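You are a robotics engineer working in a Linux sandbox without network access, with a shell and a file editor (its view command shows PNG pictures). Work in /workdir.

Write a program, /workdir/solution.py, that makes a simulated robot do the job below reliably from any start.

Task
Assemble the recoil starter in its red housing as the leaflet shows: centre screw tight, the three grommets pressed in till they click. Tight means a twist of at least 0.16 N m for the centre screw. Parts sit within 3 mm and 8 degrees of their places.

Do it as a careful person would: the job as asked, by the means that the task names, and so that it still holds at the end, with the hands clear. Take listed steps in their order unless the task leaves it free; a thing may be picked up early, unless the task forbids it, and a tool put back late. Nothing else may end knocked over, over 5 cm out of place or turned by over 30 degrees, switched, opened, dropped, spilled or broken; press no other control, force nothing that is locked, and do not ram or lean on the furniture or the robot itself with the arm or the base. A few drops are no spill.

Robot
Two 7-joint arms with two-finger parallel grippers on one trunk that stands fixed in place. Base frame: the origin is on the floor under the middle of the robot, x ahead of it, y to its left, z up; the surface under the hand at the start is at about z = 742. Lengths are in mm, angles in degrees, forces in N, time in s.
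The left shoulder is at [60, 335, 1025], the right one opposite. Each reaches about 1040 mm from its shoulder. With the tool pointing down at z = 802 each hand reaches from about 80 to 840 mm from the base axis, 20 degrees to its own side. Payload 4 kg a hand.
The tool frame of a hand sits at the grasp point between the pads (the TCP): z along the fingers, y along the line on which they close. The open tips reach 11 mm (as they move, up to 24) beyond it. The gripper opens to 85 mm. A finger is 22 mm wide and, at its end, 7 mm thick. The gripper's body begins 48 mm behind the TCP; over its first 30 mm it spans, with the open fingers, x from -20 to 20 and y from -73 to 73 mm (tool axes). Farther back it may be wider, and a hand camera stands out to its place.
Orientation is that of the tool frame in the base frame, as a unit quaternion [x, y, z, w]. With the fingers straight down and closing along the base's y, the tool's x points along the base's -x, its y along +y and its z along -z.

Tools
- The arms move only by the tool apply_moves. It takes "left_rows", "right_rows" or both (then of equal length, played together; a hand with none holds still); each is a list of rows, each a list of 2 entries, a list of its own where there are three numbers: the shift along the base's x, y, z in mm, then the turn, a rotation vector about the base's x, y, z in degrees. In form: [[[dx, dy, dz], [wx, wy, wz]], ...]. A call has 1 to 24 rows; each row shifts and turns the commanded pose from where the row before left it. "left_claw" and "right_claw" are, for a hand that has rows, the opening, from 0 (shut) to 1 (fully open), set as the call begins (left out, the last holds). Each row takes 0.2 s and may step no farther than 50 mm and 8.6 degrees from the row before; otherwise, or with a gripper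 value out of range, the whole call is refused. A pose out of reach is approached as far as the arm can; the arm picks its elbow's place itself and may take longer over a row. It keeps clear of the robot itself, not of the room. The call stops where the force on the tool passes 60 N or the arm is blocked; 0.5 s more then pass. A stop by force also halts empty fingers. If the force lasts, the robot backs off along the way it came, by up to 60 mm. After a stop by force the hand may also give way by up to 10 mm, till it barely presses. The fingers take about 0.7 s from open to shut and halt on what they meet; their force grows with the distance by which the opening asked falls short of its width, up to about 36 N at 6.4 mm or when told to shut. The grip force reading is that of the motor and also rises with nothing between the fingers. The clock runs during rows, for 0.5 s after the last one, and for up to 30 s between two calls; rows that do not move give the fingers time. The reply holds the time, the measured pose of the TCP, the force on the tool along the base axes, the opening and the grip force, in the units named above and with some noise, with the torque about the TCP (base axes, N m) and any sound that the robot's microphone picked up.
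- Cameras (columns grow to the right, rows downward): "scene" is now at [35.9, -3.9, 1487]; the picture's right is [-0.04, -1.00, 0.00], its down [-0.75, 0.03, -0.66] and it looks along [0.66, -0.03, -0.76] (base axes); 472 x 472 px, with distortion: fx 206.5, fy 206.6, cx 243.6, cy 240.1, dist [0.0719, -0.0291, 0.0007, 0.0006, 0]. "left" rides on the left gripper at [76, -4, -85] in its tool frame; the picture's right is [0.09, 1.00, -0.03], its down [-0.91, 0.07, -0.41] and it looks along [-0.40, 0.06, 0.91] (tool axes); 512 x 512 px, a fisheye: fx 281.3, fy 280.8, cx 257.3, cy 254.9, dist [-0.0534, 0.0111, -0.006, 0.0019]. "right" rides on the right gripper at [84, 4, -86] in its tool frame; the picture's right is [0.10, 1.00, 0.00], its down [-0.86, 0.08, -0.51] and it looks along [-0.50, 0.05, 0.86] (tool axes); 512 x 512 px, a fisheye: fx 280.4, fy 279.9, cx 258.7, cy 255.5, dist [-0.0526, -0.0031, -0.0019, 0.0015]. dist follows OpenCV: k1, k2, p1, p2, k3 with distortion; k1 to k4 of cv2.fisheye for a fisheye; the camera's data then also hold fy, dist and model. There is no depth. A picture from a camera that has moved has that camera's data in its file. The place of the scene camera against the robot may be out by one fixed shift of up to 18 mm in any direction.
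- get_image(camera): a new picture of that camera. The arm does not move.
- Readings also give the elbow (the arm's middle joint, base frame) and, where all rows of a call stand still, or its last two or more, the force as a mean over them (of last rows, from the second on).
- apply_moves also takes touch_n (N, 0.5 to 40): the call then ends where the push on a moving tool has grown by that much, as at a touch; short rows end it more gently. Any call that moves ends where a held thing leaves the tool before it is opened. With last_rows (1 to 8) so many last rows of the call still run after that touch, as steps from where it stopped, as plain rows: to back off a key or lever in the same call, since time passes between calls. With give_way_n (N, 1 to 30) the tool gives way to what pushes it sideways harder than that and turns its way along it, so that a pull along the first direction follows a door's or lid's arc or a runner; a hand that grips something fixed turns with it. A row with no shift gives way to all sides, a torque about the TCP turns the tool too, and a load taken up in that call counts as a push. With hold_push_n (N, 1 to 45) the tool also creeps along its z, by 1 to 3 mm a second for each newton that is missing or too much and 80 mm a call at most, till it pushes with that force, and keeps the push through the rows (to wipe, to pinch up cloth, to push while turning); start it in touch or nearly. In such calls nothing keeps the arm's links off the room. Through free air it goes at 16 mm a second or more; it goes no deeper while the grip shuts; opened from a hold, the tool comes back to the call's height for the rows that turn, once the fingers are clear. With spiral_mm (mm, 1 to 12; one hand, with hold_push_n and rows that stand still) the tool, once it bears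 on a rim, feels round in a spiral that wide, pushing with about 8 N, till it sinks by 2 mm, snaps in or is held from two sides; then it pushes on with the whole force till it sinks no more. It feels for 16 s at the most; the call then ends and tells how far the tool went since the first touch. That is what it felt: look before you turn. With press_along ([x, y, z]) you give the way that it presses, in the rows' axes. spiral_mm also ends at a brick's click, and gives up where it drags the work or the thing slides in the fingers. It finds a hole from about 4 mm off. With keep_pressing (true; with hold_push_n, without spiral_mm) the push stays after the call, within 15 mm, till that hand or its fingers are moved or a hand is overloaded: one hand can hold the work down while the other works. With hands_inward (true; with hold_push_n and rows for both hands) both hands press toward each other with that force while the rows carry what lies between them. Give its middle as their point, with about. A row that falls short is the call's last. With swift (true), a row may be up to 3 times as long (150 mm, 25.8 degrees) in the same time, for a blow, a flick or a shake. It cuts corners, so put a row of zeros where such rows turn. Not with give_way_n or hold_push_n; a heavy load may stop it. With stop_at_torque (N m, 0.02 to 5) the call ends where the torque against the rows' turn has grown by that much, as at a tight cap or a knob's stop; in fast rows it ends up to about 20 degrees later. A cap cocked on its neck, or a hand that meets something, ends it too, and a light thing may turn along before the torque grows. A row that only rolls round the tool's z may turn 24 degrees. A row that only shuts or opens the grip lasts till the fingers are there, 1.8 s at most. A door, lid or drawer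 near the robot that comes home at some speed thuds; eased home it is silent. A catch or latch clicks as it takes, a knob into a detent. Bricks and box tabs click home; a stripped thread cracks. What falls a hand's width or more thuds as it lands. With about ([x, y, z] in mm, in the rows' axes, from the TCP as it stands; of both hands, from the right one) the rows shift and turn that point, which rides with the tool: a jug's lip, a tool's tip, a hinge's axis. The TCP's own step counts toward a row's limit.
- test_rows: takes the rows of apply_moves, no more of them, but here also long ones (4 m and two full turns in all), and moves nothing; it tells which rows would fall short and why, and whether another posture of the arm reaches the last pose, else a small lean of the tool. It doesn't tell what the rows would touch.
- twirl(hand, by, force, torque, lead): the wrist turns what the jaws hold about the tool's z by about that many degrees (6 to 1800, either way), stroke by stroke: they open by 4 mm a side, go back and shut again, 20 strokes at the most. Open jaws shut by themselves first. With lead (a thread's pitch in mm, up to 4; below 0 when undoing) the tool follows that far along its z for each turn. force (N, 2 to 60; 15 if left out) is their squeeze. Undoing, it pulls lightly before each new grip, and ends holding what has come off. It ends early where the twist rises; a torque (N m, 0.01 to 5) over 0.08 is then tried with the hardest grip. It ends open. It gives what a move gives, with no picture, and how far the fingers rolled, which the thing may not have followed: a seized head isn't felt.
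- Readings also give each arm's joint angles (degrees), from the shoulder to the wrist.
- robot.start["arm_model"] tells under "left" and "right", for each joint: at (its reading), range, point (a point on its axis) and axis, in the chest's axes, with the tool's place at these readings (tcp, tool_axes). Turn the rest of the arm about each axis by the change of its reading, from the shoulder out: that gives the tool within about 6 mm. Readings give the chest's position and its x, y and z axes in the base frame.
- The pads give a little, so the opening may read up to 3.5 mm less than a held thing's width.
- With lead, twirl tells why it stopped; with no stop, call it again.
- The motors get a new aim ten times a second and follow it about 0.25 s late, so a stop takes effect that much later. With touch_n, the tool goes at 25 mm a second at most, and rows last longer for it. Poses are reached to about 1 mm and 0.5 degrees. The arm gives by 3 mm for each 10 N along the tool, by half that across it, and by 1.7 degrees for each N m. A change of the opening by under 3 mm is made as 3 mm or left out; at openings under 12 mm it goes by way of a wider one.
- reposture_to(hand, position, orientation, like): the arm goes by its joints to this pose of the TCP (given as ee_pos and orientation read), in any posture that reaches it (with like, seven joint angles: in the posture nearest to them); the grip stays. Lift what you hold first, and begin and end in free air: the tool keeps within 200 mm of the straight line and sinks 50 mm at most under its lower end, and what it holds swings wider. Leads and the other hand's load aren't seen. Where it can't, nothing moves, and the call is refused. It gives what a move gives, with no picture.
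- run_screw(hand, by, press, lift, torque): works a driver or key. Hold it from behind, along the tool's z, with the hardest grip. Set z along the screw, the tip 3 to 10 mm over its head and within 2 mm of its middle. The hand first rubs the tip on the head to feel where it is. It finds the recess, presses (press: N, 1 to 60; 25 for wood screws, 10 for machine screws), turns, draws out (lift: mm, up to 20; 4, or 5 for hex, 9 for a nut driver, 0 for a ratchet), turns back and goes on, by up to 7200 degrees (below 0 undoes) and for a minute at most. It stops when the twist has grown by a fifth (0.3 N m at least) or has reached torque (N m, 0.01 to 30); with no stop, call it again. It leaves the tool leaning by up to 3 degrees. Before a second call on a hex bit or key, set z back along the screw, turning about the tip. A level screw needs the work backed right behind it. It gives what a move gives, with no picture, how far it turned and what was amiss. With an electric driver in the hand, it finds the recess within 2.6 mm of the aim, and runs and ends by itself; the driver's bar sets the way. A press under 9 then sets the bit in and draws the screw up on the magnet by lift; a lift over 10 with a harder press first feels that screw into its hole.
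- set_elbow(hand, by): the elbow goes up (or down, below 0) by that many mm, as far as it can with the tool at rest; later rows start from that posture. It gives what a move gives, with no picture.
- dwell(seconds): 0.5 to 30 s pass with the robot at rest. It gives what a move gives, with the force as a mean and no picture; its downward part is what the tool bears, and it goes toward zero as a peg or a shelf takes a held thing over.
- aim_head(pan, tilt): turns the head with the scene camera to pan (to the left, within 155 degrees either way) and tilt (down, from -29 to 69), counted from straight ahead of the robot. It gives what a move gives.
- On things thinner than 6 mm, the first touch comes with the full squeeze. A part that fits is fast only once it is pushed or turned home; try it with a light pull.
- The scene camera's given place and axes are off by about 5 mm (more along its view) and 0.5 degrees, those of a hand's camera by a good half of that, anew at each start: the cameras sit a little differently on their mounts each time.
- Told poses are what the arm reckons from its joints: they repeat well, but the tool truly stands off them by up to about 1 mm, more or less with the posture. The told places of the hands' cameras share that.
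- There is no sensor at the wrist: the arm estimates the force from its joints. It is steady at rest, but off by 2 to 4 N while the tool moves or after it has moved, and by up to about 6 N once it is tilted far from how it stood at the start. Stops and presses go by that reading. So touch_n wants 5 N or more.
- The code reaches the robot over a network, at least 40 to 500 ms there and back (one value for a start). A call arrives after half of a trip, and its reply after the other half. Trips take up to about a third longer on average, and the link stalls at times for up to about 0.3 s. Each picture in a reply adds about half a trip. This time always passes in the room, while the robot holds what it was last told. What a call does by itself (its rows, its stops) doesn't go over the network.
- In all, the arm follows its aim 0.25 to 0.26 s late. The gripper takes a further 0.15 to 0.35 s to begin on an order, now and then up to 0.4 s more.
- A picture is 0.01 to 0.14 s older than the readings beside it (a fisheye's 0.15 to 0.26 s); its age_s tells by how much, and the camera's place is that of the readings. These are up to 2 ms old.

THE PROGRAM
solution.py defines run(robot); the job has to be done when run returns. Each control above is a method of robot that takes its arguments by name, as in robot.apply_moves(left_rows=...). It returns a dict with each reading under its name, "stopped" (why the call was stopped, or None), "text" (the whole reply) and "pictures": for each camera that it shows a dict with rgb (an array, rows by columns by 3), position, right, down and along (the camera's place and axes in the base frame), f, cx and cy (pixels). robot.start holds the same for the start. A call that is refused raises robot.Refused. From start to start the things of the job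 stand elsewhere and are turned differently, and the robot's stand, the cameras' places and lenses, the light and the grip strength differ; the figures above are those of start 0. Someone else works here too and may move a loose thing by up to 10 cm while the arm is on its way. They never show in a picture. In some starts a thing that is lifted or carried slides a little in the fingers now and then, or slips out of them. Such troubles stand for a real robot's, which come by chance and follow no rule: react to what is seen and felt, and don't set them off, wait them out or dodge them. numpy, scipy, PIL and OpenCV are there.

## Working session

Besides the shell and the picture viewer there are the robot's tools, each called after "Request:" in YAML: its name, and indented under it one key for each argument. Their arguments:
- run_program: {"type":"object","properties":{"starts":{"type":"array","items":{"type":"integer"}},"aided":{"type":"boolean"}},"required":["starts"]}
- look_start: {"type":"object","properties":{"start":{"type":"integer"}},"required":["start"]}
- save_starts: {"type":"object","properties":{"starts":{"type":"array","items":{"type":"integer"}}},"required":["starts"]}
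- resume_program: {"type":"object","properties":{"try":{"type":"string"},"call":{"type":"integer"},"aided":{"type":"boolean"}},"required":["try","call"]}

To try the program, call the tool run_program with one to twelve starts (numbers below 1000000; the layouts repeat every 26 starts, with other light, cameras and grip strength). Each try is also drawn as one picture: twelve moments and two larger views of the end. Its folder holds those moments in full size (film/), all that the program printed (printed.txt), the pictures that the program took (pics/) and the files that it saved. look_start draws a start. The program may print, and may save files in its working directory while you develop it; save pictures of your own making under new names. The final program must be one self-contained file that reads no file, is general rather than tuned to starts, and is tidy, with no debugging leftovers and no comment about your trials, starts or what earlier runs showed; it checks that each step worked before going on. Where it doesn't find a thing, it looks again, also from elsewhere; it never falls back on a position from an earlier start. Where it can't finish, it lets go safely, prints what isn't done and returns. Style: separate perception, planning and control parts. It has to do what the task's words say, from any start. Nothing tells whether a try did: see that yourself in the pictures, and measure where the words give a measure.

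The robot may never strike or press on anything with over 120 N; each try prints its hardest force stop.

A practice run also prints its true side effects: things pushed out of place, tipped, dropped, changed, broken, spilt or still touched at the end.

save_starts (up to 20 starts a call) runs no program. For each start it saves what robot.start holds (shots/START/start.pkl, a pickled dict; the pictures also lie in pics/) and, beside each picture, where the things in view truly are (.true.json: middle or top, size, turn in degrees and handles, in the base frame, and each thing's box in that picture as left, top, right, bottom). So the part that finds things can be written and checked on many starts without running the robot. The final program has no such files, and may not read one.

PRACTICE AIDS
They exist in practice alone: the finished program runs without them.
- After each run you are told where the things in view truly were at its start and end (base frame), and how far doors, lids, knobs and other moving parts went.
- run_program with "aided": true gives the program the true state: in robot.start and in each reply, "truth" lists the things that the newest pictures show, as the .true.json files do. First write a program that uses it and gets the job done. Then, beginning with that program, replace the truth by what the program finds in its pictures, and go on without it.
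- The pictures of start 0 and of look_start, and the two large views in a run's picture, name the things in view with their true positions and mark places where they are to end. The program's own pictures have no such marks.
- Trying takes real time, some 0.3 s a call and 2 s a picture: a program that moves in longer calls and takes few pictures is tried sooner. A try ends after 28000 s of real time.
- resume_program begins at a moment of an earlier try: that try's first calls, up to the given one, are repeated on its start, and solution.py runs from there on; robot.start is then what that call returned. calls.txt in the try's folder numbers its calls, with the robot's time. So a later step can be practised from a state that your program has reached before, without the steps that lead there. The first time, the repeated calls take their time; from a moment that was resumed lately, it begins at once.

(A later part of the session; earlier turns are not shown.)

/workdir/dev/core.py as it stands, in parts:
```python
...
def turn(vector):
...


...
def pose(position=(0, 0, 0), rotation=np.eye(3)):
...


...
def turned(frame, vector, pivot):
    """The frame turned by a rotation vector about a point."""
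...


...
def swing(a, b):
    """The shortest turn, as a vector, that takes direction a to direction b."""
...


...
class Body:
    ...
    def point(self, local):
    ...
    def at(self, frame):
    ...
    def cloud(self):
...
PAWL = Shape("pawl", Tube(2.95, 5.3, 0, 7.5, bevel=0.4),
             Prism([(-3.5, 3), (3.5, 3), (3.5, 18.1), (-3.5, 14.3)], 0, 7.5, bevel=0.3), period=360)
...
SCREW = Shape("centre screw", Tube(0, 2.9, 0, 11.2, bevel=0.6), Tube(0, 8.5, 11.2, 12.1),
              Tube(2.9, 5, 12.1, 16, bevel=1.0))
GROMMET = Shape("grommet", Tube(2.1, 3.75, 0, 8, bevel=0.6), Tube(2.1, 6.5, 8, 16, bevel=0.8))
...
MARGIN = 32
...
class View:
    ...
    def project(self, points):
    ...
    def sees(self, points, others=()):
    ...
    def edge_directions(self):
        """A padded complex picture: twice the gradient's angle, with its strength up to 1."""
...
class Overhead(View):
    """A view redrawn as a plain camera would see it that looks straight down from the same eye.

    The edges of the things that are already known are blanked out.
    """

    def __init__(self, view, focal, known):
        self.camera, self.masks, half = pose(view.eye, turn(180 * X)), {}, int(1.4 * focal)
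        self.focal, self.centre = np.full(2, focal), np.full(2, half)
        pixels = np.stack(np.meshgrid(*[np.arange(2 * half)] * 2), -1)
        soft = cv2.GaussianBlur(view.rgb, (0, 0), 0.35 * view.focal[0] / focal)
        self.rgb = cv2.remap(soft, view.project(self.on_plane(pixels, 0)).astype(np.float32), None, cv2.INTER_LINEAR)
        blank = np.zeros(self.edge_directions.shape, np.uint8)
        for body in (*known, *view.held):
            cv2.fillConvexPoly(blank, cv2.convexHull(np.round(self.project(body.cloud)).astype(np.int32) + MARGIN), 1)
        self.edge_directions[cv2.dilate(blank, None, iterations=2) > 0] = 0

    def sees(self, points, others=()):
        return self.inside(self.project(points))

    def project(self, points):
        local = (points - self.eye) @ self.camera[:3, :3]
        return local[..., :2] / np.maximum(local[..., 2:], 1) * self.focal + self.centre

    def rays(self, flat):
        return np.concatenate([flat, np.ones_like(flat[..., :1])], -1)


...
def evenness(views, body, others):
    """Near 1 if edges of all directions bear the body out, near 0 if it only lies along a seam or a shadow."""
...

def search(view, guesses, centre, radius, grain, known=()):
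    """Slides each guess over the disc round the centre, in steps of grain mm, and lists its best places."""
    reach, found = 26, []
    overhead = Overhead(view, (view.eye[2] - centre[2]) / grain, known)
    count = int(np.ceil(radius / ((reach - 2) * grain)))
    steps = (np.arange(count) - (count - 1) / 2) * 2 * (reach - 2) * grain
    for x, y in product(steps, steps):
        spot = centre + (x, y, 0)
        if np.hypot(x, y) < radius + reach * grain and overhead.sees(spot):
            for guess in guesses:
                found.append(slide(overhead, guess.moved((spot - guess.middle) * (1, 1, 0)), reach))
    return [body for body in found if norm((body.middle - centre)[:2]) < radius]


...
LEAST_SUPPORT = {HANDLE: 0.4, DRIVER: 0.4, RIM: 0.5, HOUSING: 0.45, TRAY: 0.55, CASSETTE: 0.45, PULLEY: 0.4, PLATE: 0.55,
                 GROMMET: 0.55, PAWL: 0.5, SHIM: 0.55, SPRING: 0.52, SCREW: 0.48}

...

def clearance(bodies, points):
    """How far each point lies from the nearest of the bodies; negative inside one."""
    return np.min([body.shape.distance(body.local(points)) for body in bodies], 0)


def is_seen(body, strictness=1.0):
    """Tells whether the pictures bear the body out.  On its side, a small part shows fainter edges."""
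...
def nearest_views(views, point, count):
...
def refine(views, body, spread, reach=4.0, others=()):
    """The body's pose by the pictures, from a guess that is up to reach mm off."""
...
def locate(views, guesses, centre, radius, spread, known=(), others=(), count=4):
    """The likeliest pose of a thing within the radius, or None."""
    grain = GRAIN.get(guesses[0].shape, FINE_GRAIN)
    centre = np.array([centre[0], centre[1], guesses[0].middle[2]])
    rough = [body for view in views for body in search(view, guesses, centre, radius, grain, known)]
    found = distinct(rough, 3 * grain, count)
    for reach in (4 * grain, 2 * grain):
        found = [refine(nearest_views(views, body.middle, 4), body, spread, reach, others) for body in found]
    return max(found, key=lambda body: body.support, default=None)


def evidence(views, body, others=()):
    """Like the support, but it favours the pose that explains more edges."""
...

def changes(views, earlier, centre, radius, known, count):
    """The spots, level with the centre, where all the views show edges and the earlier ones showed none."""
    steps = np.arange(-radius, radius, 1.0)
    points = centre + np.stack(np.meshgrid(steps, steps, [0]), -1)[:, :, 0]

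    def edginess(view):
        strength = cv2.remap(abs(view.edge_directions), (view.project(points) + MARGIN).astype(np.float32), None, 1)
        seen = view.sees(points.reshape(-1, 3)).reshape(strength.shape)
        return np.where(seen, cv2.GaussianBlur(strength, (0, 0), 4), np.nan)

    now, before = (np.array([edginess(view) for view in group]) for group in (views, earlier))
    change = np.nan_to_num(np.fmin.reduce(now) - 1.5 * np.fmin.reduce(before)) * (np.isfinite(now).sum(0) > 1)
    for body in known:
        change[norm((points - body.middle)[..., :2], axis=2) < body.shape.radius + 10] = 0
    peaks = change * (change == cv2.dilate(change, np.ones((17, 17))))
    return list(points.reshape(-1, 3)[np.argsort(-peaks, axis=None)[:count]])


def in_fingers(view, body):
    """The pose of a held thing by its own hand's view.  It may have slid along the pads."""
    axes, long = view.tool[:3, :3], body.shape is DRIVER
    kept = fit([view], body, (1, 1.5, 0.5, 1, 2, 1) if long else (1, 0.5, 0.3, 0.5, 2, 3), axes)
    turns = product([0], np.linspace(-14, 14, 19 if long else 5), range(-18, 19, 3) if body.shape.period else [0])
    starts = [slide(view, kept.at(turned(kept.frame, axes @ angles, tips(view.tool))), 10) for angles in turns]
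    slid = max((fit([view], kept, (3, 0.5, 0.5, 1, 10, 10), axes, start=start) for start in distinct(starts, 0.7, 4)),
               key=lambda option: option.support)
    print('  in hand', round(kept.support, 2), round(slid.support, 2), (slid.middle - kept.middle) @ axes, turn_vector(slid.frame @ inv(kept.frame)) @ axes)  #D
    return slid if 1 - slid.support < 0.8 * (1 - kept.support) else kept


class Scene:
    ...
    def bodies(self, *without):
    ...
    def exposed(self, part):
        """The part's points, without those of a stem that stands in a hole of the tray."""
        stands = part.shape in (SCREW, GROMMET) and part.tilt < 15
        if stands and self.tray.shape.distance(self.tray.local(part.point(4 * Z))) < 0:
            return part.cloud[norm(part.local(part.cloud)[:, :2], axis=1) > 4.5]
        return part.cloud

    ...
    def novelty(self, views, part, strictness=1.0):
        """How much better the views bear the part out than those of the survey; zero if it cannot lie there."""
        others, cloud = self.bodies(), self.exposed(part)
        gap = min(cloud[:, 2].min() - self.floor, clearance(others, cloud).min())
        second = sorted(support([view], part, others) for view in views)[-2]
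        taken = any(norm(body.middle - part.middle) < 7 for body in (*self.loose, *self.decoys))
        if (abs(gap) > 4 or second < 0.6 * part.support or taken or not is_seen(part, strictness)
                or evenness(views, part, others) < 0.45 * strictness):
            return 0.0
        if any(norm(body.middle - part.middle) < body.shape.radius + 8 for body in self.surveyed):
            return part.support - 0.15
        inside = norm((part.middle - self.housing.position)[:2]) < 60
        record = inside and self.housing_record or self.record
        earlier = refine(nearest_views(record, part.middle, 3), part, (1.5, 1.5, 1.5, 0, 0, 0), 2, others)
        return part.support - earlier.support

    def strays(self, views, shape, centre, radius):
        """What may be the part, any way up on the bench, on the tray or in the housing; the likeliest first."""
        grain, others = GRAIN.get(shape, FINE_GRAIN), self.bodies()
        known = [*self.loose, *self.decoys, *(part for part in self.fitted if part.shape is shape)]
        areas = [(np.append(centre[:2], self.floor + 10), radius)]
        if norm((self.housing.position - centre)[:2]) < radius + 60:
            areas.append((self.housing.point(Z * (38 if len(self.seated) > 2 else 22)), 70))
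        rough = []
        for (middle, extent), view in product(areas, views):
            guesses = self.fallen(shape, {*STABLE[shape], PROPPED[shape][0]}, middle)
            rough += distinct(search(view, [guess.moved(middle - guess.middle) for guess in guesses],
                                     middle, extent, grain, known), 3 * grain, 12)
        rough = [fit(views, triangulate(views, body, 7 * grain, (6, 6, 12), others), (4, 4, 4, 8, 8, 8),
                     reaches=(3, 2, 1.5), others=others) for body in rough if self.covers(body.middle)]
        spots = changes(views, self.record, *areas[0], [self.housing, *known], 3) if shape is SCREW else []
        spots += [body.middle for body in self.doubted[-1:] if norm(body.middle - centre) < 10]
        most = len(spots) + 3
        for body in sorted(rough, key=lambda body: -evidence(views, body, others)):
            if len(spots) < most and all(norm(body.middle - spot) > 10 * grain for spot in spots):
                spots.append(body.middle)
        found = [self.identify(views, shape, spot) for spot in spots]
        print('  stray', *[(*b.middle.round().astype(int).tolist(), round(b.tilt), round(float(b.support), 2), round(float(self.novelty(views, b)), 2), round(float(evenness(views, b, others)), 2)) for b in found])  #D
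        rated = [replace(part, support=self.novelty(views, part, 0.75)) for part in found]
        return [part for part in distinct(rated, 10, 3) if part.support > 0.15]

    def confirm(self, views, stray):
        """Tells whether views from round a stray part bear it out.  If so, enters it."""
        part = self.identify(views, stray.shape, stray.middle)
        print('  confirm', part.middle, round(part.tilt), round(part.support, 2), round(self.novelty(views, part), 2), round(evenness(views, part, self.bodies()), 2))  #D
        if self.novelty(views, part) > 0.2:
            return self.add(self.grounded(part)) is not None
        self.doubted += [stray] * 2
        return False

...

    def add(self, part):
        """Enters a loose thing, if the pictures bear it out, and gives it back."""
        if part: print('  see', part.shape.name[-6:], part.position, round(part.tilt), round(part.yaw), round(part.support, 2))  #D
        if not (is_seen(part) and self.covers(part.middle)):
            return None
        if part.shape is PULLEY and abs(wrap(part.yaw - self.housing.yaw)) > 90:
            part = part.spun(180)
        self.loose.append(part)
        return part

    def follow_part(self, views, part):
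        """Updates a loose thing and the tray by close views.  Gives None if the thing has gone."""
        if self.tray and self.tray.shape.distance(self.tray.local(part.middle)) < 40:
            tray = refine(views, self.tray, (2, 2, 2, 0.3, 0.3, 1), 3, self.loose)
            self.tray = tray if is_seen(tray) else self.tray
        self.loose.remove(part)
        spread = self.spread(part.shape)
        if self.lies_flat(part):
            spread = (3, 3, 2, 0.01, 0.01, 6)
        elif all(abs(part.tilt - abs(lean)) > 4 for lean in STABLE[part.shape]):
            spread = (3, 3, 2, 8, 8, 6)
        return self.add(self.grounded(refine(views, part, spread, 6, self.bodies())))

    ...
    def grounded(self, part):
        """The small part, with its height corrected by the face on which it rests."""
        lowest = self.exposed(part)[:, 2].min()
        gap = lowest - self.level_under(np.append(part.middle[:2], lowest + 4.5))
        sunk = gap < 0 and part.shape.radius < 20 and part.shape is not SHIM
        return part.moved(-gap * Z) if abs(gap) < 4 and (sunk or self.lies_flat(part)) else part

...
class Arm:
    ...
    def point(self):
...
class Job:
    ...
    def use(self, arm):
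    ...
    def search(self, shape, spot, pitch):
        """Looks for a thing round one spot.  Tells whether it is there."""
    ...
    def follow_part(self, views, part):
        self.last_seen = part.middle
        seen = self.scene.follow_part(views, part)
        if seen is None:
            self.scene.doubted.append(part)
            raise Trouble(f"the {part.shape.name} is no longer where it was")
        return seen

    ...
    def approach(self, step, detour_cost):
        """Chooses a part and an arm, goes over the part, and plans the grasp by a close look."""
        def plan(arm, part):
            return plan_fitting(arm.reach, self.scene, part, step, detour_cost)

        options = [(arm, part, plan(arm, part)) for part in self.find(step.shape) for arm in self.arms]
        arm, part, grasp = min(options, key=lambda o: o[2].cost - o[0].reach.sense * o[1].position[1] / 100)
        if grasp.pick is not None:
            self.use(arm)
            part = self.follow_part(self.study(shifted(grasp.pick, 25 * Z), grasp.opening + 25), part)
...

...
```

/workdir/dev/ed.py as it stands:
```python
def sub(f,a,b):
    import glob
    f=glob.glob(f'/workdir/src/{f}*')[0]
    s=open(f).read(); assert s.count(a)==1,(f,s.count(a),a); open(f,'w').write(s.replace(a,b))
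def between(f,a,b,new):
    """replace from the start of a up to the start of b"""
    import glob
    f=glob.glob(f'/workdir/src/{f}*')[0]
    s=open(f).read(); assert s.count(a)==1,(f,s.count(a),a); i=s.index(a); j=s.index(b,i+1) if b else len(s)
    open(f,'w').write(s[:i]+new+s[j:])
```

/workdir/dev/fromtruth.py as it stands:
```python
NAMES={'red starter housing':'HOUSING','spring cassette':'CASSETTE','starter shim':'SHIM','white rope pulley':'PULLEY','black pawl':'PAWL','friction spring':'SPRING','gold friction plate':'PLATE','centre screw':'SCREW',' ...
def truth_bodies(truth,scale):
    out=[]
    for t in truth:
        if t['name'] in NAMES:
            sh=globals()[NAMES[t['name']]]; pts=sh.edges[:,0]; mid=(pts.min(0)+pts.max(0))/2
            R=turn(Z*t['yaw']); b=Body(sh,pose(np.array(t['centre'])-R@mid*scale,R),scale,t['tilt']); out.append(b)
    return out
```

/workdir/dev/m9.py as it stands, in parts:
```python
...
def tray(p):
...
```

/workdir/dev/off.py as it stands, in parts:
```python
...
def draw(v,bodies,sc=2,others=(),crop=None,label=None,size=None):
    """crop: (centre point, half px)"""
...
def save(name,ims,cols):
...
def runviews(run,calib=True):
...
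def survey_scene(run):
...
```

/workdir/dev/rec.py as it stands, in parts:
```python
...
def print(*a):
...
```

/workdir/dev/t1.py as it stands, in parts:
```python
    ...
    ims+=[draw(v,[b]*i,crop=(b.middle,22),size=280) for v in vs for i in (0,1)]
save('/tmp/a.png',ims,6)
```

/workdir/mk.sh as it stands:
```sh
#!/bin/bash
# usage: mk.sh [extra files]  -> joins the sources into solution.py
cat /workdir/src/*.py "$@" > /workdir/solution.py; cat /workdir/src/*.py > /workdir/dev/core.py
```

Request:
run_program:
  starts: [7,55,38]
  aided: true

```text
start 7: the program ran to its end; ended at 4145 s after 1291 calls; force stops 0; side effects: none; picture: runs/035_start7/film.png
truly, at the start (base frame, mm): red starter housing middle [628.0, 76.0, 754.0], turned -89.0 degrees; spring cassette middle [504.0, 194.0, 737.0], turned -52.0 degrees; starter shim middle [625.0, -54.0, 750.0], turned -84.0 degrees; white rope pulley middle [669.0, 280.0, 744.0], turned -124.0 degrees; black pawl middle [696.0, -50.0, 745.0], turned 7.0 degrees; black pawl middle [658.0, -93.0, 745.0], turned 11.0 degrees; friction spring middle [594.0, -112.0, 745.0], turned -91.0 degrees; gold friction plate middle [473.0, 306.0, 736.0], turned -65.0 degrees; centre screw middle [698.0, -120.0, 753.0], turned -88.0 degrees; rubber grommet middle [553.0, -55.0, 750.0], turned -88.0 degrees; rubber grommet middle [534.0, -89.0, 749.0], turned -68.0 degrees; rubber grommet middle [540.0, -128.0, 749.0], turned -101.0 degrees; orange ring nut middle [608.0, -301.0, 742.0], turned -137.0 degrees; iron impeller middle [507.0, -398.0, 744.0], turned -56.0 degrees; red neck ring middle [688.0, -406.0, 734.0]; cross screwdriver middle [754.0, 26.0, 746.0], turned -96.0 degrees
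truly, at the end (base frame, mm): red starter housing middle [628.0, 76.0, 754.0], turned -89.0 degrees; spring cassette middle [504.0, 194.0, 737.0], turned -52.0 degrees; starter shim middle [699.0, 263.0, 748.0], turned -164.0 degrees; white rope pulley middle [667.0, 268.0, 744.0], turned -124.0 degrees; black pawl middle [703.0, -37.0, 745.0], turned 38.0 degrees; black pawl middle [699.0, 202.0, 735.0], turned -87.0 degrees; friction spring middle [597.0, -106.0, 745.0], turned -87.0 degrees; gold friction plate middle [473.0, 306.0, 736.0], turned -65.0 degrees; centre screw middle [732.0, -55.0, 739.0], turned -120.0 degrees; rubber grommet middle [553.0, -55.0, 750.0], turned -88.0 degrees; rubber grommet middle [534.0, -89.0, 749.0], turned -68.0 degrees; rubber grommet middle [540.0, -128.0, 749.0], turned -101.0 degrees; scrap tray middle [690.0, 464.0, 748.0], turned -135.0 degrees; cross screwdriver middle [754.0, 26.0, 746.0], turned -96.0 degrees; recoil starter leaflet middle [903.0, 94.0, 861.0], turned -92.0 degrees; new filter middle [508.0, 585.0, 756.0], turned -96.0 degrees

start 55: the program ran to its end; ended at 2569 s after 700 calls; force stops 0; side effects: none; picture: runs/035_start55/film.png
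truly, at the start (base frame, mm): red starter housing middle [676.0, 37.0, 770.0], turned -96.0 degrees; spring cassette middle [599.0, 157.0, 754.0], turned -105.0 degrees; starter shim middle [687.0, -84.0, 766.0], turned -94.0 degrees; white rope pulley middle [763.0, 136.0, 761.0], turned -92.0 degrees; black pawl middle [752.0, -87.0, 762.0], turned -11.0 degrees; black pawl middle [726.0, -91.0, 762.0], turned -1.0 degrees; friction spring middle [682.0, -130.0, 762.0], turned -99.0 degrees; gold friction plate middle [767.0, 328.0, 753.0], turned -85.0 degrees; centre screw middle [766.0, -123.0, 766.0], turned -84.0 degrees; rubber grommet middle [608.0, -58.0, 766.0], turned -103.0 degrees; rubber grommet middle [620.0, -100.0, 766.0], turned -96.0 degrees; rubber grommet middle [616.0, -135.0, 766.0], turned -96.0 degrees; orange ring nut middle [625.0, -310.0, 760.0], turned -73.0 degrees; iron impeller middle [523.0, -438.0, 762.0], turned -130.0 degrees; grey hose tail middle [800.0, -371.0, 772.0], turned -115.0 degrees; red neck ring middle [731.0, -434.0, 752.0]
truly, at the end (base frame, mm): red starter housing middle [676.0, 37.0, 770.0], turned -96.0 degrees; spring cassette middle [599.0, 157.0, 754.0], turned -105.0 degrees; starter shim middle [816.0, 238.0, 750.0], turned -127.0 degrees; white rope pulley middle [763.0, 136.0, 761.0], turned -92.0 degrees; black pawl middle [662.0, -91.0, 762.0], turned 45.0 degrees; black pawl middle [726.0, -91.0, 762.0], turned -1.0 degrees; friction spring middle [737.0, -114.0, 762.0], turned -117.0 degrees; gold friction plate middle [767.0, 328.0, 753.0], turned -85.0 degrees; centre screw middle [742.0, -85.0, 763.0], turned -18.0 degrees; rubber grommet middle [608.0, -58.0, 766.0], turned -103.0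 degrees; rubber grommet middle [620.0, -100.0, 766.0], turned -96.0 degrees; cross screwdriver middle [849.0, 101.0, 763.0], turned -88.0 degrees; recoil starter leaflet middle [992.0, 92.0, 874.0], turned -100.0 degrees; scrap tray middle [861.0, 460.0, 764.0], turned -103.0 degrees; new filter middle [685.0, 572.0, 775.0], turned -53.0 degrees

start 38: the program ran to its end; ended at 4117 s after 1259 calls; force stops 0; side effects: none; picture: runs/035_start38/film.png
truly, at the start (base frame, mm): red starter housing middle [536.0, -6.0, 759.0], turned -90.0 degrees; spring cassette middle [517.0, 152.0, 743.0], turned -75.0 degrees; starter shim middle [576.0, -135.0, 753.0], turned -91.0 degrees; white rope pulley middle [635.0, 108.0, 750.0], turned -79.0 degrees; black pawl middle [570.0, -189.0, 751.0], turned -21.0 degrees; black pawl middle [664.0, -154.0, 751.0], turned -25.0 degrees; friction spring middle [606.0, -185.0, 751.0], turned -91.0 degrees; gold friction plate middle [531.0, 273.0, 742.0], turned -91.0 degrees; centre screw middle [639.0, -218.0, 755.0], turned -79.0 degrees; rubber grommet middle [490.0, -124.0, 755.0], turned -109.0 degrees; rubber grommet middle [511.0, -154.0, 756.0], turned -94.0 degrees; rubber grommet middle [509.0, -190.0, 756.0], turned -94.0 degrees; orange ring nut middle [556.0, -373.0, 748.0], turned -82.0 degrees; grey hose tail middle [690.0, -429.0, 760.0], turned -78.0 degrees; red neck ring middle [564.0, -499.0, 741.0]; iron impeller middle [465.0, -542.0, 751.0], turned -64.0 degrees
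truly, at the end (base frame, mm): red starter housing middle [536.0, -6.0, 759.0], turned -90.0 degrees; spring cassette middle [517.0, 152.0, 743.0], turned -75.0 degrees; starter shim middle [689.0, 190.0, 739.0], turned -35.0 degrees; white rope pulley middle [635.0, 108.0, 750.0], turned -79.0 degrees; black pawl middle [573.0, -130.0, 755.0], turned -3.0 degrees; black pawl middle [686.0, 132.0, 742.0], turned -59.0 degrees; friction spring middle [611.0, -187.0, 751.0], turned -90.0 degrees; gold friction plate middle [531.0, 273.0, 742.0], turned -91.0 degrees; centre screw middle [682.0, 152.0, 743.0], turned 137.0 degrees; rubber grommet middle [490.0, -124.0, 755.0], turned -109.0 degrees; rubber grommet middle [511.0, -154.0, 756.0], turned -96.0 degrees; rubber grommet middle [509.0, -190.0, 756.0], turned -94.0 degrees; cross screwdriver middle [725.0, 81.0, 752.0], turned -97.0 degrees; scrap tray middle [709.0, 359.0, 753.0], turned -65.0 degrees; recoil starter leaflet middle [869.0, -46.0, 866.0], turned -92.0 degrees; new filter middle [584.0, 498.0, 763.0], turned -124.0 degrees
```

```bash
cd /workdir; cat > dev/h.sh <<'E'
#!/bin/bash
for r in "$@"; do echo "#### $r"; grep "^  #" /workdir/runs/$r/dbg.txt | cut -c5- | sed 's/  */ /g; s/\[ /[/; s/ tilt / t/; s/ true /\//; s/ err / /; s/ s 0/ /; s/ cost / c/; s/ w / w/; s/ lean / l/; s/DIRECT/Dir/; s/TOPPLE/Top/; s/centre //; s/fingers //;s/-> .* True/OK/' | tr '\n' ';' | sed 's/OK;/OK\n/g; s/False;/False\n/g'; done
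E
chmod +x dev/h.sh; dev/h.sh 035_start7 035_start55 035_start38
```

```text
#### 035_start7
28 Dir 5 40 14 t0/0 [1 -2 0] .85 c8 w7 l0;OK
60 DRAG -22 28 15 t0/0 [-2 -1 1] .8 c61 w0 l0;89 Dir -14 39 14 t0/0 [1 -1 1] .8 c7 w7 l0;OK
115 DRAG 30 -11 16 t90/90 [-1 -1 1] .72 c61 w0 l0;147 DRAG 41 -16 16 t90/90 [-1 0 1] .76 c66 w0 l0;171 Top 43 -6 16 t90/90 [0 0 1] .68 c49 w7 l1;203 DRAG -67 -26 4 t0/0 [0 0 0] .71 c79 w0 l0;231 Dir -87 -23 6 t0/0 [-1 0 2] .51 c5 w7 l0;OK
258 DRAG -25 -17 15 t0/0 [-2 0 1] .85 c62 w0 l0;283 Dir -18 -28 14 t0/0 [-2 0 1] .66 c5 w7 l0;OK
308 Dir -40 57 15 t0/0 [-1 0 1] .83 c5 w7 l0;OK
333 Top -7 147 5 t90/90 [-1 -1 1] .65 c42 w7 l14;375 Dir -77 -32 5 t0/0 [-2 0 2] .79 c20 w7 l23;OK
404 DRAG 14 -40 14 t180/180 [-1 0 1] .78 c61 w0 l0;428 Top -8 -33 14 t180/180 [1 -1 -1] .85 c42 w10 l0;461 DRAG -77 -25 4 t0/0 [0 -1 0] .72 c71 w0 l0;486 Dir -88 -25 5 t0/0 [-1 -1 0] .69 c6 w7 l0;OK
! screw cannot be gripped as it lie;607 Dir 35 80 24 t8/0 [-1 -1 3] .61 c21 w9 l8;OK
! screw was not found.;! screw was not found.;865 Dir -28 97 18 t64/63 [-2 -2 2] .59 c24 w16 l41;! missed the screw.;! screw cannot be gripped as it lie;-> screw False
! shim is no longer where it was.;986 DRAG -37 26 11 t0/0 [-1 -1 0] .89 c61 w0 l0;1012 ASIDE -31 37 11 t0/0 [0 -2 0] .85 c67 w6 l45;1043 Dir -30 4 18 t3/0 [-1 0 -1] .9 c0 w28 l3;OK
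1068 DRAG 8 86 11 t0/0 [-1 0 1] .87 c61 w0 l0;1092 ASIDE -3 90 11 t0/0 [-1 -1 0] .85 c67 w6 l45;! missed the shim.;1121 ASIDE -3 91 11 t0/0 [0 -1 0] .84 c62 w6 l45;! missed the shim.;1153 ASIDE -4 90 11 t0/0 [0 -1 1] .94 c62 w6 l45;1188 Dir -29 6 18 t3/0 [0 -1 -1] .88 c0 w28 l3;OK
1215 DRAG -49 24 11 t0/0 [-1 -1 0] .92 c61 w0 l0;1242 ASIDE -47 36 11 t0/0 [0 -1 0] .8 c67 w6 l45;1277 Dir -30 5 18 t3/0 [0 -1 -1] .9 c0 w28 l3;OK
#### 035_start55
28 Dir -28 70 14 t0/0 [-1 -1 1] .85 c11 w7 l8;OK
58 DRAG -17 -18 16 t90/90 [0 0 2] .7 c61 w0 l0;! pawl was not found.;! pawl was not found.;! pawl was not found.;-> pawl False
325 Dir 8 90 18 t4/0 [1 0 0] .62 c1 w16 l4;OK
352 Dir -24 -25 18 t2/0 [1 0 0] .72 c0 w16 l2;OK
! screw was not found.;! screw was not found.;! screw was not found.;-> screw False
603 Dir -25 -1 16 t28/27 [0 1 0] .65 c17 w28 l6;OK
628 Dir -12 21 15 t20/17 [0 0 0] .74 c8 w28 l2;OK
653 ASIDE -42 -29 11 t0/0 [1 0 0] .81 c62 w6 l45;688 Dir -31 5 19 t3/0 [0 0 1] .87 c0 w28 l3;OK
#### 035_start38
28 Dir -11 91 14 t0/0 [0 0 1] .62 c17 w7 l0;OK
55 DRAG 9 3 15 t90/90 [0 0 2] .69 c61 w0 l0;80 Dir 36 -37 14 t0/0 [0 0 0] .73 c8 w7 l0;OK
111 Top 10 3 15 t90/90 [1 0 3] .8 c45 w7 l21;143 DRAG 1 -15 15 t90/90 [0 0 2] .55 c66 w0 l0;! pawl is no longer where it was.;188 Top 0 -24 15 t90/90 [0 0 3] .76 c39 w7 l1;! pawl was not found.;! pawl cannot be gripped as it lies.;404 Dir 20 -116 12 t0/0 [0 0 1] .64 c89 w7 l0;OK
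! pawl is no longer where it was.;! pawl is no longer where it was.;473 DRAG 23 -118 5 t180/180 [-1 1 2] .52 c64 w0 l0;498 Top 16 -137 4 t180/180 [-1 1 2] .6 c41 w10 l0;532 Dir 12 -130 5 t0/0 [-1 0 2] .72 c56 w7 l30;OK
563 Top -14 46 16 t90/90 [-1 0 3] .73 c36 w7 l1;! pawl was not found.;! pawl was not found.;782 DRAG 19 -121 6 t0/0 [0 2 3] .52 c61 w0 l0;807 Dir 14 -141 5 t0/0 [0 1 2] .57 c5 w7 l0;OK
! pawl is no longer where it was.;858 Top -21 -67 26 t90/90 [1 3 2] .52 c38 w7 l1;946 DRAG 19 -117 4 t0/0 [-1 1 2] .59 c69 w0 l0;972 Dir 14 -139 5 t0/0 [-1 1 3] .57 c5 w7 l0;OK
999 Dir -122 32 4 t0/0 [-2 0 2] .63 c5 w7 l0;OK
1019 Dir 58 69 18 t2/0 [0 0 1] .76 c1 w16 l2;OK
1047 Dir 5 -20 18 t64/63 [-1 -2 3] .45 c21 w16 l41;OK
1079 Dir -34 99 18 t62/63 [-2 3 3] .52 c19 w16 l40;OK
1107 Dir -50 -39 18 t64/63 [-2 2 3] .54 c19 w16 l41;OK
1125 Dir -26 -4 16 t19/22 [0 1 1] .63 c6 w28 l4;OK
1151 Dir 9 24 16 t18/20 [0 1 0] .85 c15 w28 l6;! missed the shim.;1180 ASIDE 17 14 11 t0/0 [1 0 0] .74 c62 w6 l45;! shim slipped out of the fingers.;1216 Dir -31 5 20 t28/26 [0 1 1] .75 c10 w28 l13;OK
1246 Dir -4 4 14 t21/21 [0 0 -1] .81 c13 w28 l2;OK
```

```bash
cd /workdir && f() { sed 's/  */ /g; s/0\./\./g' | cut -c1-140; }; awk '/# 58 DRAG/{p=1} p' runs/035_start55/dbg.txt | head -5 | f; awk '/# 352 DIR/{p=1} p' runs/035_start55/dbg.txt | sed -n 7,10p | f; echo; awk '/# 563 TOP/{p=1} p' runs/035_start38/dbg.txt | sed -n 6,8p | f; echo;  awk '/== centre screw/{p=1} p' runs/035_start7/dbg.txt | sed -n '1,9p;16,19p' | f; cat > /tmp/a.py <<'E'
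from off import *
ims=[]
for run,k0,name,near in (('035_start55',60,'pawl',(662,-91,762)),('035_start55',365,'centre s',(742,-85,763)),('035_start38',580,'pawl',(470,-170,740)),('035_start7',620,'centre s',(720,-60,748))):
    V,log=runviews(run)
    for i in [i for i in V if i>k0][:3]:
        ts=[t for t in V[i].truth if name in t['name']]; t=min(ts,key=lambda t:norm(np.subtract(t['centre'],near))) if ts else dict(centre=near,tilt=-1)
        ims.append(draw(V[i],[],crop=(t['centre'],35),size=170,label=f"{i} t{t['tilt']}"))
    print(t['centre'])
save('/tmp/a.png',ims,6)
E
./py /tmp/a.py
```

```text
 # 58 DRAG -17 -18 16 tilt 90 true 90 err [0 0 2] s .7 cost 61 w 0 lean 0
 stray (701, -201, 751, 112, .6, .0, .01) (565, -185, 754, 110, .61, .0, .01) (700, -5, 749, 90, .5, .0, .12)
 stray (631, -195, 749, 120, .57, .0, .01) (516, -182, 754, 90, .33, .0, .03) (527, -183, 746, 90, .41, .0, .01)
 stray (711, 4, 751, 90, .53, .0, .05) (731, -203, 753, 109, .57, .0, .01) (708, 1, 753, 90, .56, .0, .0)
 stray (722, -203, 745, 90, .41, .0, .01) (756, -208, 751, 75, .56, .0, .01) (675, -198, 745, 90, .44, .0, .01)
== centre screw 359
 stray (743, -116, 762, 63, .26, .11, .81) (671, -83, 764, 0, .25, .0, .62) (843, 3, 755, 63, .2, .0, .42) (680, -193, 749, 63, .25, .0, .03
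 stray (743, -113, 761, 63, .27, .0, .9) (670, -85, 765, 180, .26, .0, .79) (550, 1, 754, 63, .1, .0, .09) (672, -194, 746, 63, .35, .0, .01
 stray (871, -225, 749, 63, .3, .0, .27) (855, -212, 746, 102, .5, .0, .01) (730, -120, 755, 50, .5, .0, .57) (754, -176, 752, 63, .33, .0, 

 stray (382, -235, 743, 107, .58, .0, .02) (544, -96, 743, 82, .52, .0, .01) (572, -249, 741, 107, .54, .0, .02)
 stray (571, -37, 742, 90, .54, .0, .01) (498, -242, 747, 108, .61, .0, .01) (643, -103, 742, 90, .48, .0, .02)
 stray (519, 49, 744, 90, .49, .0, .52) (494, -93, 743, 90, .42, .0, .36) (495, -52, 745, 90, .27, .0, .41)

== centre screw 495
 # ! centre screw cannot be gripped as it lie
== centre screw 497
 stray (654, -58, 743, 63, .06, .0, .31) (729, -172, 731, 63, .25, .0, .02) (684, -173, 738, 63, .24, .0, .01) (631, 22, 731, 104, .5, .0, .
 stray (546, -107, 753, 180, .02, .0, .09) (545, -73, 753, 180, .03, .0, .51) (613, -107, 750, 180, .03, .0, .21) (420, -163, 724, 72, .51, 
 stray (817, -6, 741, 63, .5, .0, .02) (651, -64, 735, 55, .55, .0, .52) (834, -115, 737, 63, .12, .0, .05) (791, -171, 733, 63, .29, .0, .0
 stray (557, -125, 754, 180, .08, .0, .71) (681, -152, 738, 63, .3, .0, .03) (710, -185, 739, 63, .13, .0, .14) (530, -154, 734, 63, .37, .0
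 stray (740, 109, 736, 63, .2, .0, .08) (631, -25, 733, 63, .25, .0, .01) (651, -66, 748, 180, .03, .0, .03) (593, 22, 744, 0, .29, .0, .72)
 stray (622, -308, 740, 63, .09, .0, .1) (559, -126, 750, 63, .1, .0, .64) (545, -111, 754, 180, .02, .0, .26) (557, -145, 731, 107, .51, .0
 confirm [693.3 201.4 736.2] 0 .23 .0 .84
 stray (620, 269, 750, 138, .62, .0, .01) (622, 288, 733, 46, .56, .0, .01) (402, 124, 739, 63, .25, .0, .15) (586, 120, 738, 63, .24, .0, .
 stray (866, 223, 742, 63, .31, .0, .41) (694, 198, 735, 63, .24, .0, .67) (824, 86, 738, 63, .59, .0, .0) (744, 113, 738, 63, .51, .0, .01)
 confirm [696.1 198.7 734.8] 63 .24 .0 .61
[673.0, -80.0, 764.0]
[742.0, -85.0, 763.0]
[462.0, -170.0, 741.0]
[713.0, -59.0, 746.0]
```

View /tmp/a.png

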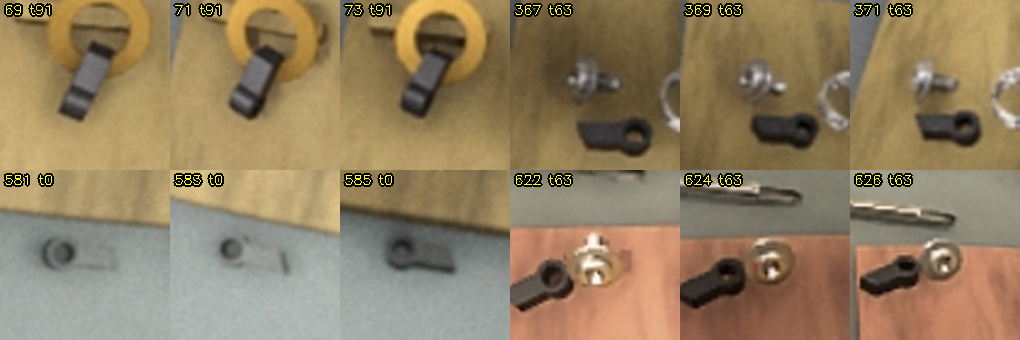

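```bash
cd /workdir && cat > /tmp/e.py <<'E'
from ed import *
sub('20','''    The edges of the things that are already known are blanked out.
    """

    def __init__(self, view, focal, known):
        self.camera, self.masks, half = pose(view.eye, turn(180 * X)), {}, int(1.4 * focal)
''','''    The edges of the known things are blanked out, and so are long lines along or across a given heading.
    """

    def __init__(self, view, focal, known, heading=None):
        self.camera, self.masks, half = pose(view.eye, turn(Z * (heading or 0)) @ turn(180 * X)), {}, int(1.4 * focal)
''')
sub('20','''iterations=2) > 0] = 0
''','''iterations=2) > 0] = 0
        for sign, line in () if heading is None else ((1, (45, 1)), (-1, (1, 45))):
            strength = np.maximum(sign * self.edge_directions.real, 0)
            self.edge_directions -= sign * cv2.morphologyEx(strength, cv2.MORPH_OPEN, np.ones(line))
''')
sub('20','def search(view, guesses, centre, radius, grain, known=()):','def search(view, guesses, centre, radius, grain, known=(), heading=None):')
sub('20','/ grain, known)','/ grain, known, heading)')
sub('25','middle, extent, grain, known), 3 * grain, 12)','middle, extent, grain, known, self.tray.yaw), 3 * grain, 12)')
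sub('25','''    for body in known:
        change[norm((points - body.middle)[..., :2], axis=2) < body.shape.radius + 10] = 0
''','''    for body in known:
        hull = cv2.convexHull(np.round((body.cloud - points[0, 0])[:, :2]).astype(np.int32))
        cv2.polylines(cv2.fillConvexPoly(change, hull, 0), [hull], True, 0, 8)
''')
sub('25','''[self.housing, *known], 3) if shape is SCREW else []''','''[self.housing, *known], 3) if shape.radius < 20 else []''')
sub('25','key=lambda body: -evidence(views, body, others)):','key=lambda body: -evidence(views, body, others) * evenness(views, body, others)):')
sub('25','''    return max(found, key=lambda body: body.support, default=None)
''','''    return max((body for body in found if body.shape is not PAWL or evenness(views, body, others) > 0.4),
               key=lambda body: body.support, default=None)
''')
sub('25','PAWL: 0.5,','PAWL: 0.42,')
sub('25','return self.add(self.grounded(part)) is not None','return self.add(part) is not None')
sub('25','return self.add(self.grounded(refine(views, part, spread, 6, self.bodies())))','return self.add(refine(views, part, spread, 6, self.bodies()), 0.85)')
sub('25','def add(self, part):','def add(self, part, strictness=1.0):')
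sub('25','if not (is_seen(part) and','if not (is_seen(part, strictness) and')
sub('25','''        self.loose.append(part)
        return part
''','''        self.loose.append(self.grounded(part))
        return self.loose[-1]
''')
sub('25','''        """The small part, with its height corrected by the face on which it rests."""
''','''        """The small part, with its pose corrected by the face on which it rests."""
        if stands(part):
            part = part.at(turned(part.frame, swing(part.axis, Z), part.point(13 * Z)))
''')
sub('25','''        stands = part.shape in (SCREW, GROMMET) and part.tilt < 15
        if stands and''','''        if stands(part) and''')
sub('25','''def clearance(''','''def stands(part):
    """Tells whether the part stands on a stem."""
    return part.shape in (SCREW, GROMMET) and part.tilt < 12


def clearance(''')
sub('50','''        if grasp.pick is not None:
            self.use(arm)''','''        self.last_seen = part.middle
        if grasp.pick is not None:
            self.use(arm)''')
E
./py /tmp/e.py; ./mk.sh; cat > dev/st.py <<'E'
from off import *
import core,copy
for run,k0,shape,near in eval(sys.argv[1]):
    sc,V,log,m=survey_scene(run); ks=[i for i in V if i>k0][:3]; vs=[V[i] for i in ks]; near=np.array(near,float)
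    T=[t['centre'] for v in vs for t in v.truth if norm(t['centre']-near)>3]
    sc.loose=[b for b in sc.loose if b.shape.radius>20 or min(norm((b.cloud.min(0)+b.cloud.max(0))/2-c) for c in T)<6]
    t0=time.time(); core.print=lambda *a:print(str(a[1:]).replace(' ','').replace('0.','.')) if len(sys.argv)>2 else None
    S=sc.strays(vs,shape,near+(10,8,0),127); print(run,shape.name,[((b.middle-near).round().tolist(),round(b.tilt),round(float(b.support),2)) for b in S],round(time.time()-t0),flush=True)
E
./py dev/st.py "(('035_start55',60,PAWL,(673,-80,764)),('035_start55',365,SCREW,(742,-85,763)))" 1 & ./py dev/st.py "(('035_start38',580,PAWL,(462,-170,741)),('035_start7',620,SCREW,(713,-59,746)))" 1; wait
```

```text
((668,-78,763,90,.64,.49,.94),(737,47,752,0,.25,.0,.72),(736,-124,762,0,.21,.0,.6),(712,7,751,90,.5,.0,.01),(710,2,749,90,.47,.0,.01),(708,0,749,90,.52,.0,.04))
035_start55 pawl [([-5.0, 2.0, -1.0], 90, 0.49)] 129
((462,-163,742,0,.51,.49,.93),(584,-131,758,90,.5,.35,.9),(503,-169,753,90,.15,.0,.02),(462,-163,742,0,.51,.5,.93),(461,-175,743,90,.48,.46,.65),(573,-36,744,90,.42,.0,.01))
035_start38 pawl [([-0.0, 7.0, 1.0], 0, 0.5), ([-1.0, -5.0, 2.0], 90, 0.46), ([122.0, 39.0, 17.0], 90, 0.35)] 123
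((711,-60,746,63,.43,.28,.82),(841,-108,739,63,.18,.0,.04),(591,-176,733,63,.23,.0,.03),(703,-41,744,63,.24,.0,.18),(747,17,740,43,.51,.0,.15),(675,61,737,63,.3,.0,.45))
035_start7 centre screw [([-2.0, -1.0, 0.0], 63, 0.28)] 65
((674,-87,762,0,.33,.0,.74),(739,48,754,63,.19,.0,.29),(745,-115,760,63,.33,.0,.64),(674,-87,762,0,.33,.0,.74),(641,-8,754,63,.2,.0,.88),(734,45,754,63,.31,.0,.2))
035_start55 centre screw [] 70
```

```bash
cd /workdir && cat > /tmp/e.py <<'E'
from ed import *
between('25','def changes(','def in_fingers','''def changes(views, earlier, centre, radius, known, former):
    """Three spots, level with the centre, where the views show edges that are neither old nor of known things."""
    steps = np.arange(-radius, radius, 1.0)
    points = centre + np.stack(np.meshgrid(steps, steps, [0]), -1)[:, :, 0]

    def edginess(view):
        strength = cv2.remap(abs(view.edge_directions), (view.project(points) + MARGIN).astype(np.float32), None, 1)
        seen = view.sees(points.reshape(-1, 3)).reshape(strength.shape)
        return np.where(seen, cv2.GaussianBlur(strength, (0, 0), 4), np.nan)

    def free_of(bodies):
        mask = np.ones(points.shape[:2])
        for body in bodies:
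            hull = cv2.convexHull(np.round((body.cloud - points[0, 0])[:, :2]).astype(np.int32))
            cv2.polylines(cv2.fillConvexPoly(mask, hull, 0), [hull], True, 0, 8)
        return mask

    now, before = (np.array([edginess(view) for view in group]) for group in (views, earlier))
    change = np.nan_to_num(np.fmin.reduce(now) - 1.5 * np.fmin.reduce(before) * free_of(former))
    change *= (np.isfinite(now).sum(0) > 1) * free_of(known)
    peaks = change * (change == cv2.dilate(change, np.ones((17, 17))))
    return list(points.reshape(-1, 3)[np.argsort(-peaks, axis=None)[:3]])


''')
sub('25','''        spots = changes(views, self.record, *areas[0], [self.housing, *known], 3) if shape.radius < 20 else []
''','''        former = [body for body in self.surveyed if all(norm(body.middle - other.middle) > 6 for other in known)]
        spots = changes(views, self.record, *areas[0], [self.housing, *known], former) if shape.radius < 20 else []
''')
E
./py /tmp/e.py; ./mk.sh; ./py -m cProfile -o /tmp/prof dev/st.py "(('035_start55',365,SCREW,(742,-85,763)),('035_start55',60,PAWL,(673,-80,764)))" 1; python -c "
import pstats; pstats.Stats('/tmp/prof').sort_stats('cumtime').print_stats(28)" | grep -v "^$" | sed -n '9,32p' | awk '{print $1,$2,$4,$6}' | sed 's/.*\/workdir\/dev\/core.py/&/; s/\/[a-z].*\///'; env | grep -i thread
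```

```text
((743,-85,762,63,.38,.23,.76),(674,-87,762,0,.33,.0,.74),(739,48,754,63,.19,.0,.29),(674,-87,762,0,.33,.0,.74),(641,-8,754,63,.2,.0,.88),(734,45,754,63,.31,.0,.2))
035_start55 centre screw [([1.0, -0.0, -1.0], 63, 0.23)] 38
((668,-78,763,90,.64,.49,.94),(737,47,752,0,.25,.0,.72),(736,-124,762,0,.21,.0,.6),(712,7,751,90,.5,.0,.01),(710,2,749,90,.47,.0,.01),(708,0,749,90,.52,.0,.04))
035_start55 pawl [([-5.0, 2.0, -1.0], 90, 0.49)] 57
2 0.023 95.524 core.py:957(strays)
47953 0.726 89.561 core.py:627(slide)
2 0.001 86.149 off.py:58(survey_scene)
70250 1.796 84.387 core.py:459(outline)
26 0.047 77.514 core.py:768(locate)
96 0.318 71.909 core.py:645(search)
44381 3.530 65.161 core.py:449(sees)
12 0.004 57.430 core.py:933(identify)
24 0.042 57.276 core.py:785(identify)
22 0.009 55.858 core.py:909(find_laid_out)
158962 1.487 55.609 core.py:216(hides)
379 0.018 54.339 core.py:761(refine)
910 1.220 42.946 core.py:587(fit)
58554 1.010 34.463 core.py:504(tinted)
128804 0.874 33.166 core.py:259(outline)
61131 0.100 31.370 core.py:228(seen_outline)
60873 1.522 31.229 core.py:220(outline)
5848471 29.983 29.983 {method
534156 10.795 27.445 core.py:147(blocks)
1821 0.185 26.958 core.py:659(triangulate)
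253443 5.599 23.041 core.py:93(blocks)
117383 15.846 19.875 core.py:400(windows)
15035/15023 0.163 18.198 {built-in
1847401 7.044 15.977 _linalg.py:2623(norm)
```

```bash
cd /workdir && cat > /tmp/e.py <<'E'
from ed import *
sub('25','''        record = inside and self.housing_record or self.record
        earlier = refine(nearest_views(record, part.middle, 3), part, (1.5, 1.5, 1.5, 0, 0, 0), 2, others)
        return part.support - earlier.support
''','''        record = nearest_views(inside and self.housing_record or self.record, part.middle, 3) or self.record
        earlier = refine(record, part, (1.5, 1.5, 1.5, 0, 0, 0), 2, others)
        return part.support - earlier.support * min(1, evenness(record, earlier, others) / 0.7)
''')
between('25','''        most = len(spots) + 3''','''        found = [self.identify''','''        rough = [replace(body, support=evidence(views, body, others)) for body in rough
                 if evenness(views, body, others) > 0.3]
        most = len(spots) + 3
        for body in sorted(rough, key=lambda body: -body.support):
            if len(spots) < most and all(norm(body.middle - spot) > 10 * grain for spot in spots):
                spots.append(body.middle)
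''')
sub('25','if part.support > 0.15]','if part.support > 0.13]')
sub('25','self.novelty(views, part) > 0.2:','self.novelty(views, part) > 0.18:')
E
./py /tmp/e.py; ./mk.sh dev/util.py dev/dbg.py; cat dev/scr.py | head -20
```

```text
# usage: scr.py RUN from to : screw, housing, pulley, pawls by truth, where they change
import sys
from off import *
log=pickle.load(open(f'/workdir/runs/{sys.argv[1]}/log.pkl','rb')); last=None
np.set_printoptions(precision=0)
for i in range(int(sys.argv[2]),min(len(log),int(sys.argv[3]))):
    n,kw,r=log[i]
    s=kw.get('camera') or kw.get('hand') or ('left' if 'left_rows' in kw else 'right')
    if s+'_ee_pos' not in r: continue
    T=toolof(r,s); g=lambda nm:[t for t in r.get('truth',[]) if nm in t['name']]
    if not g('red starter') : continue
    h=g('red starter')[0]
    st=(h['yaw'],[(t['centre'][2],round(wrap(t['yaw']-h['yaw'])),t['tilt']) for t in g('centre screw')],[round(wrap(t['yaw']-h['yaw'],180)) for t in g('rope pul')+g('pawl')])
    if st!=last: print(i,s[0],round(azimuth(-T[:3,0])),round(T[2,3],1),r[s+'_width'],np.array(r[s+'_contact_force']),*st,[l for l in r['text'].split('\n') if 'heard' in l] or '')
    last=st
```

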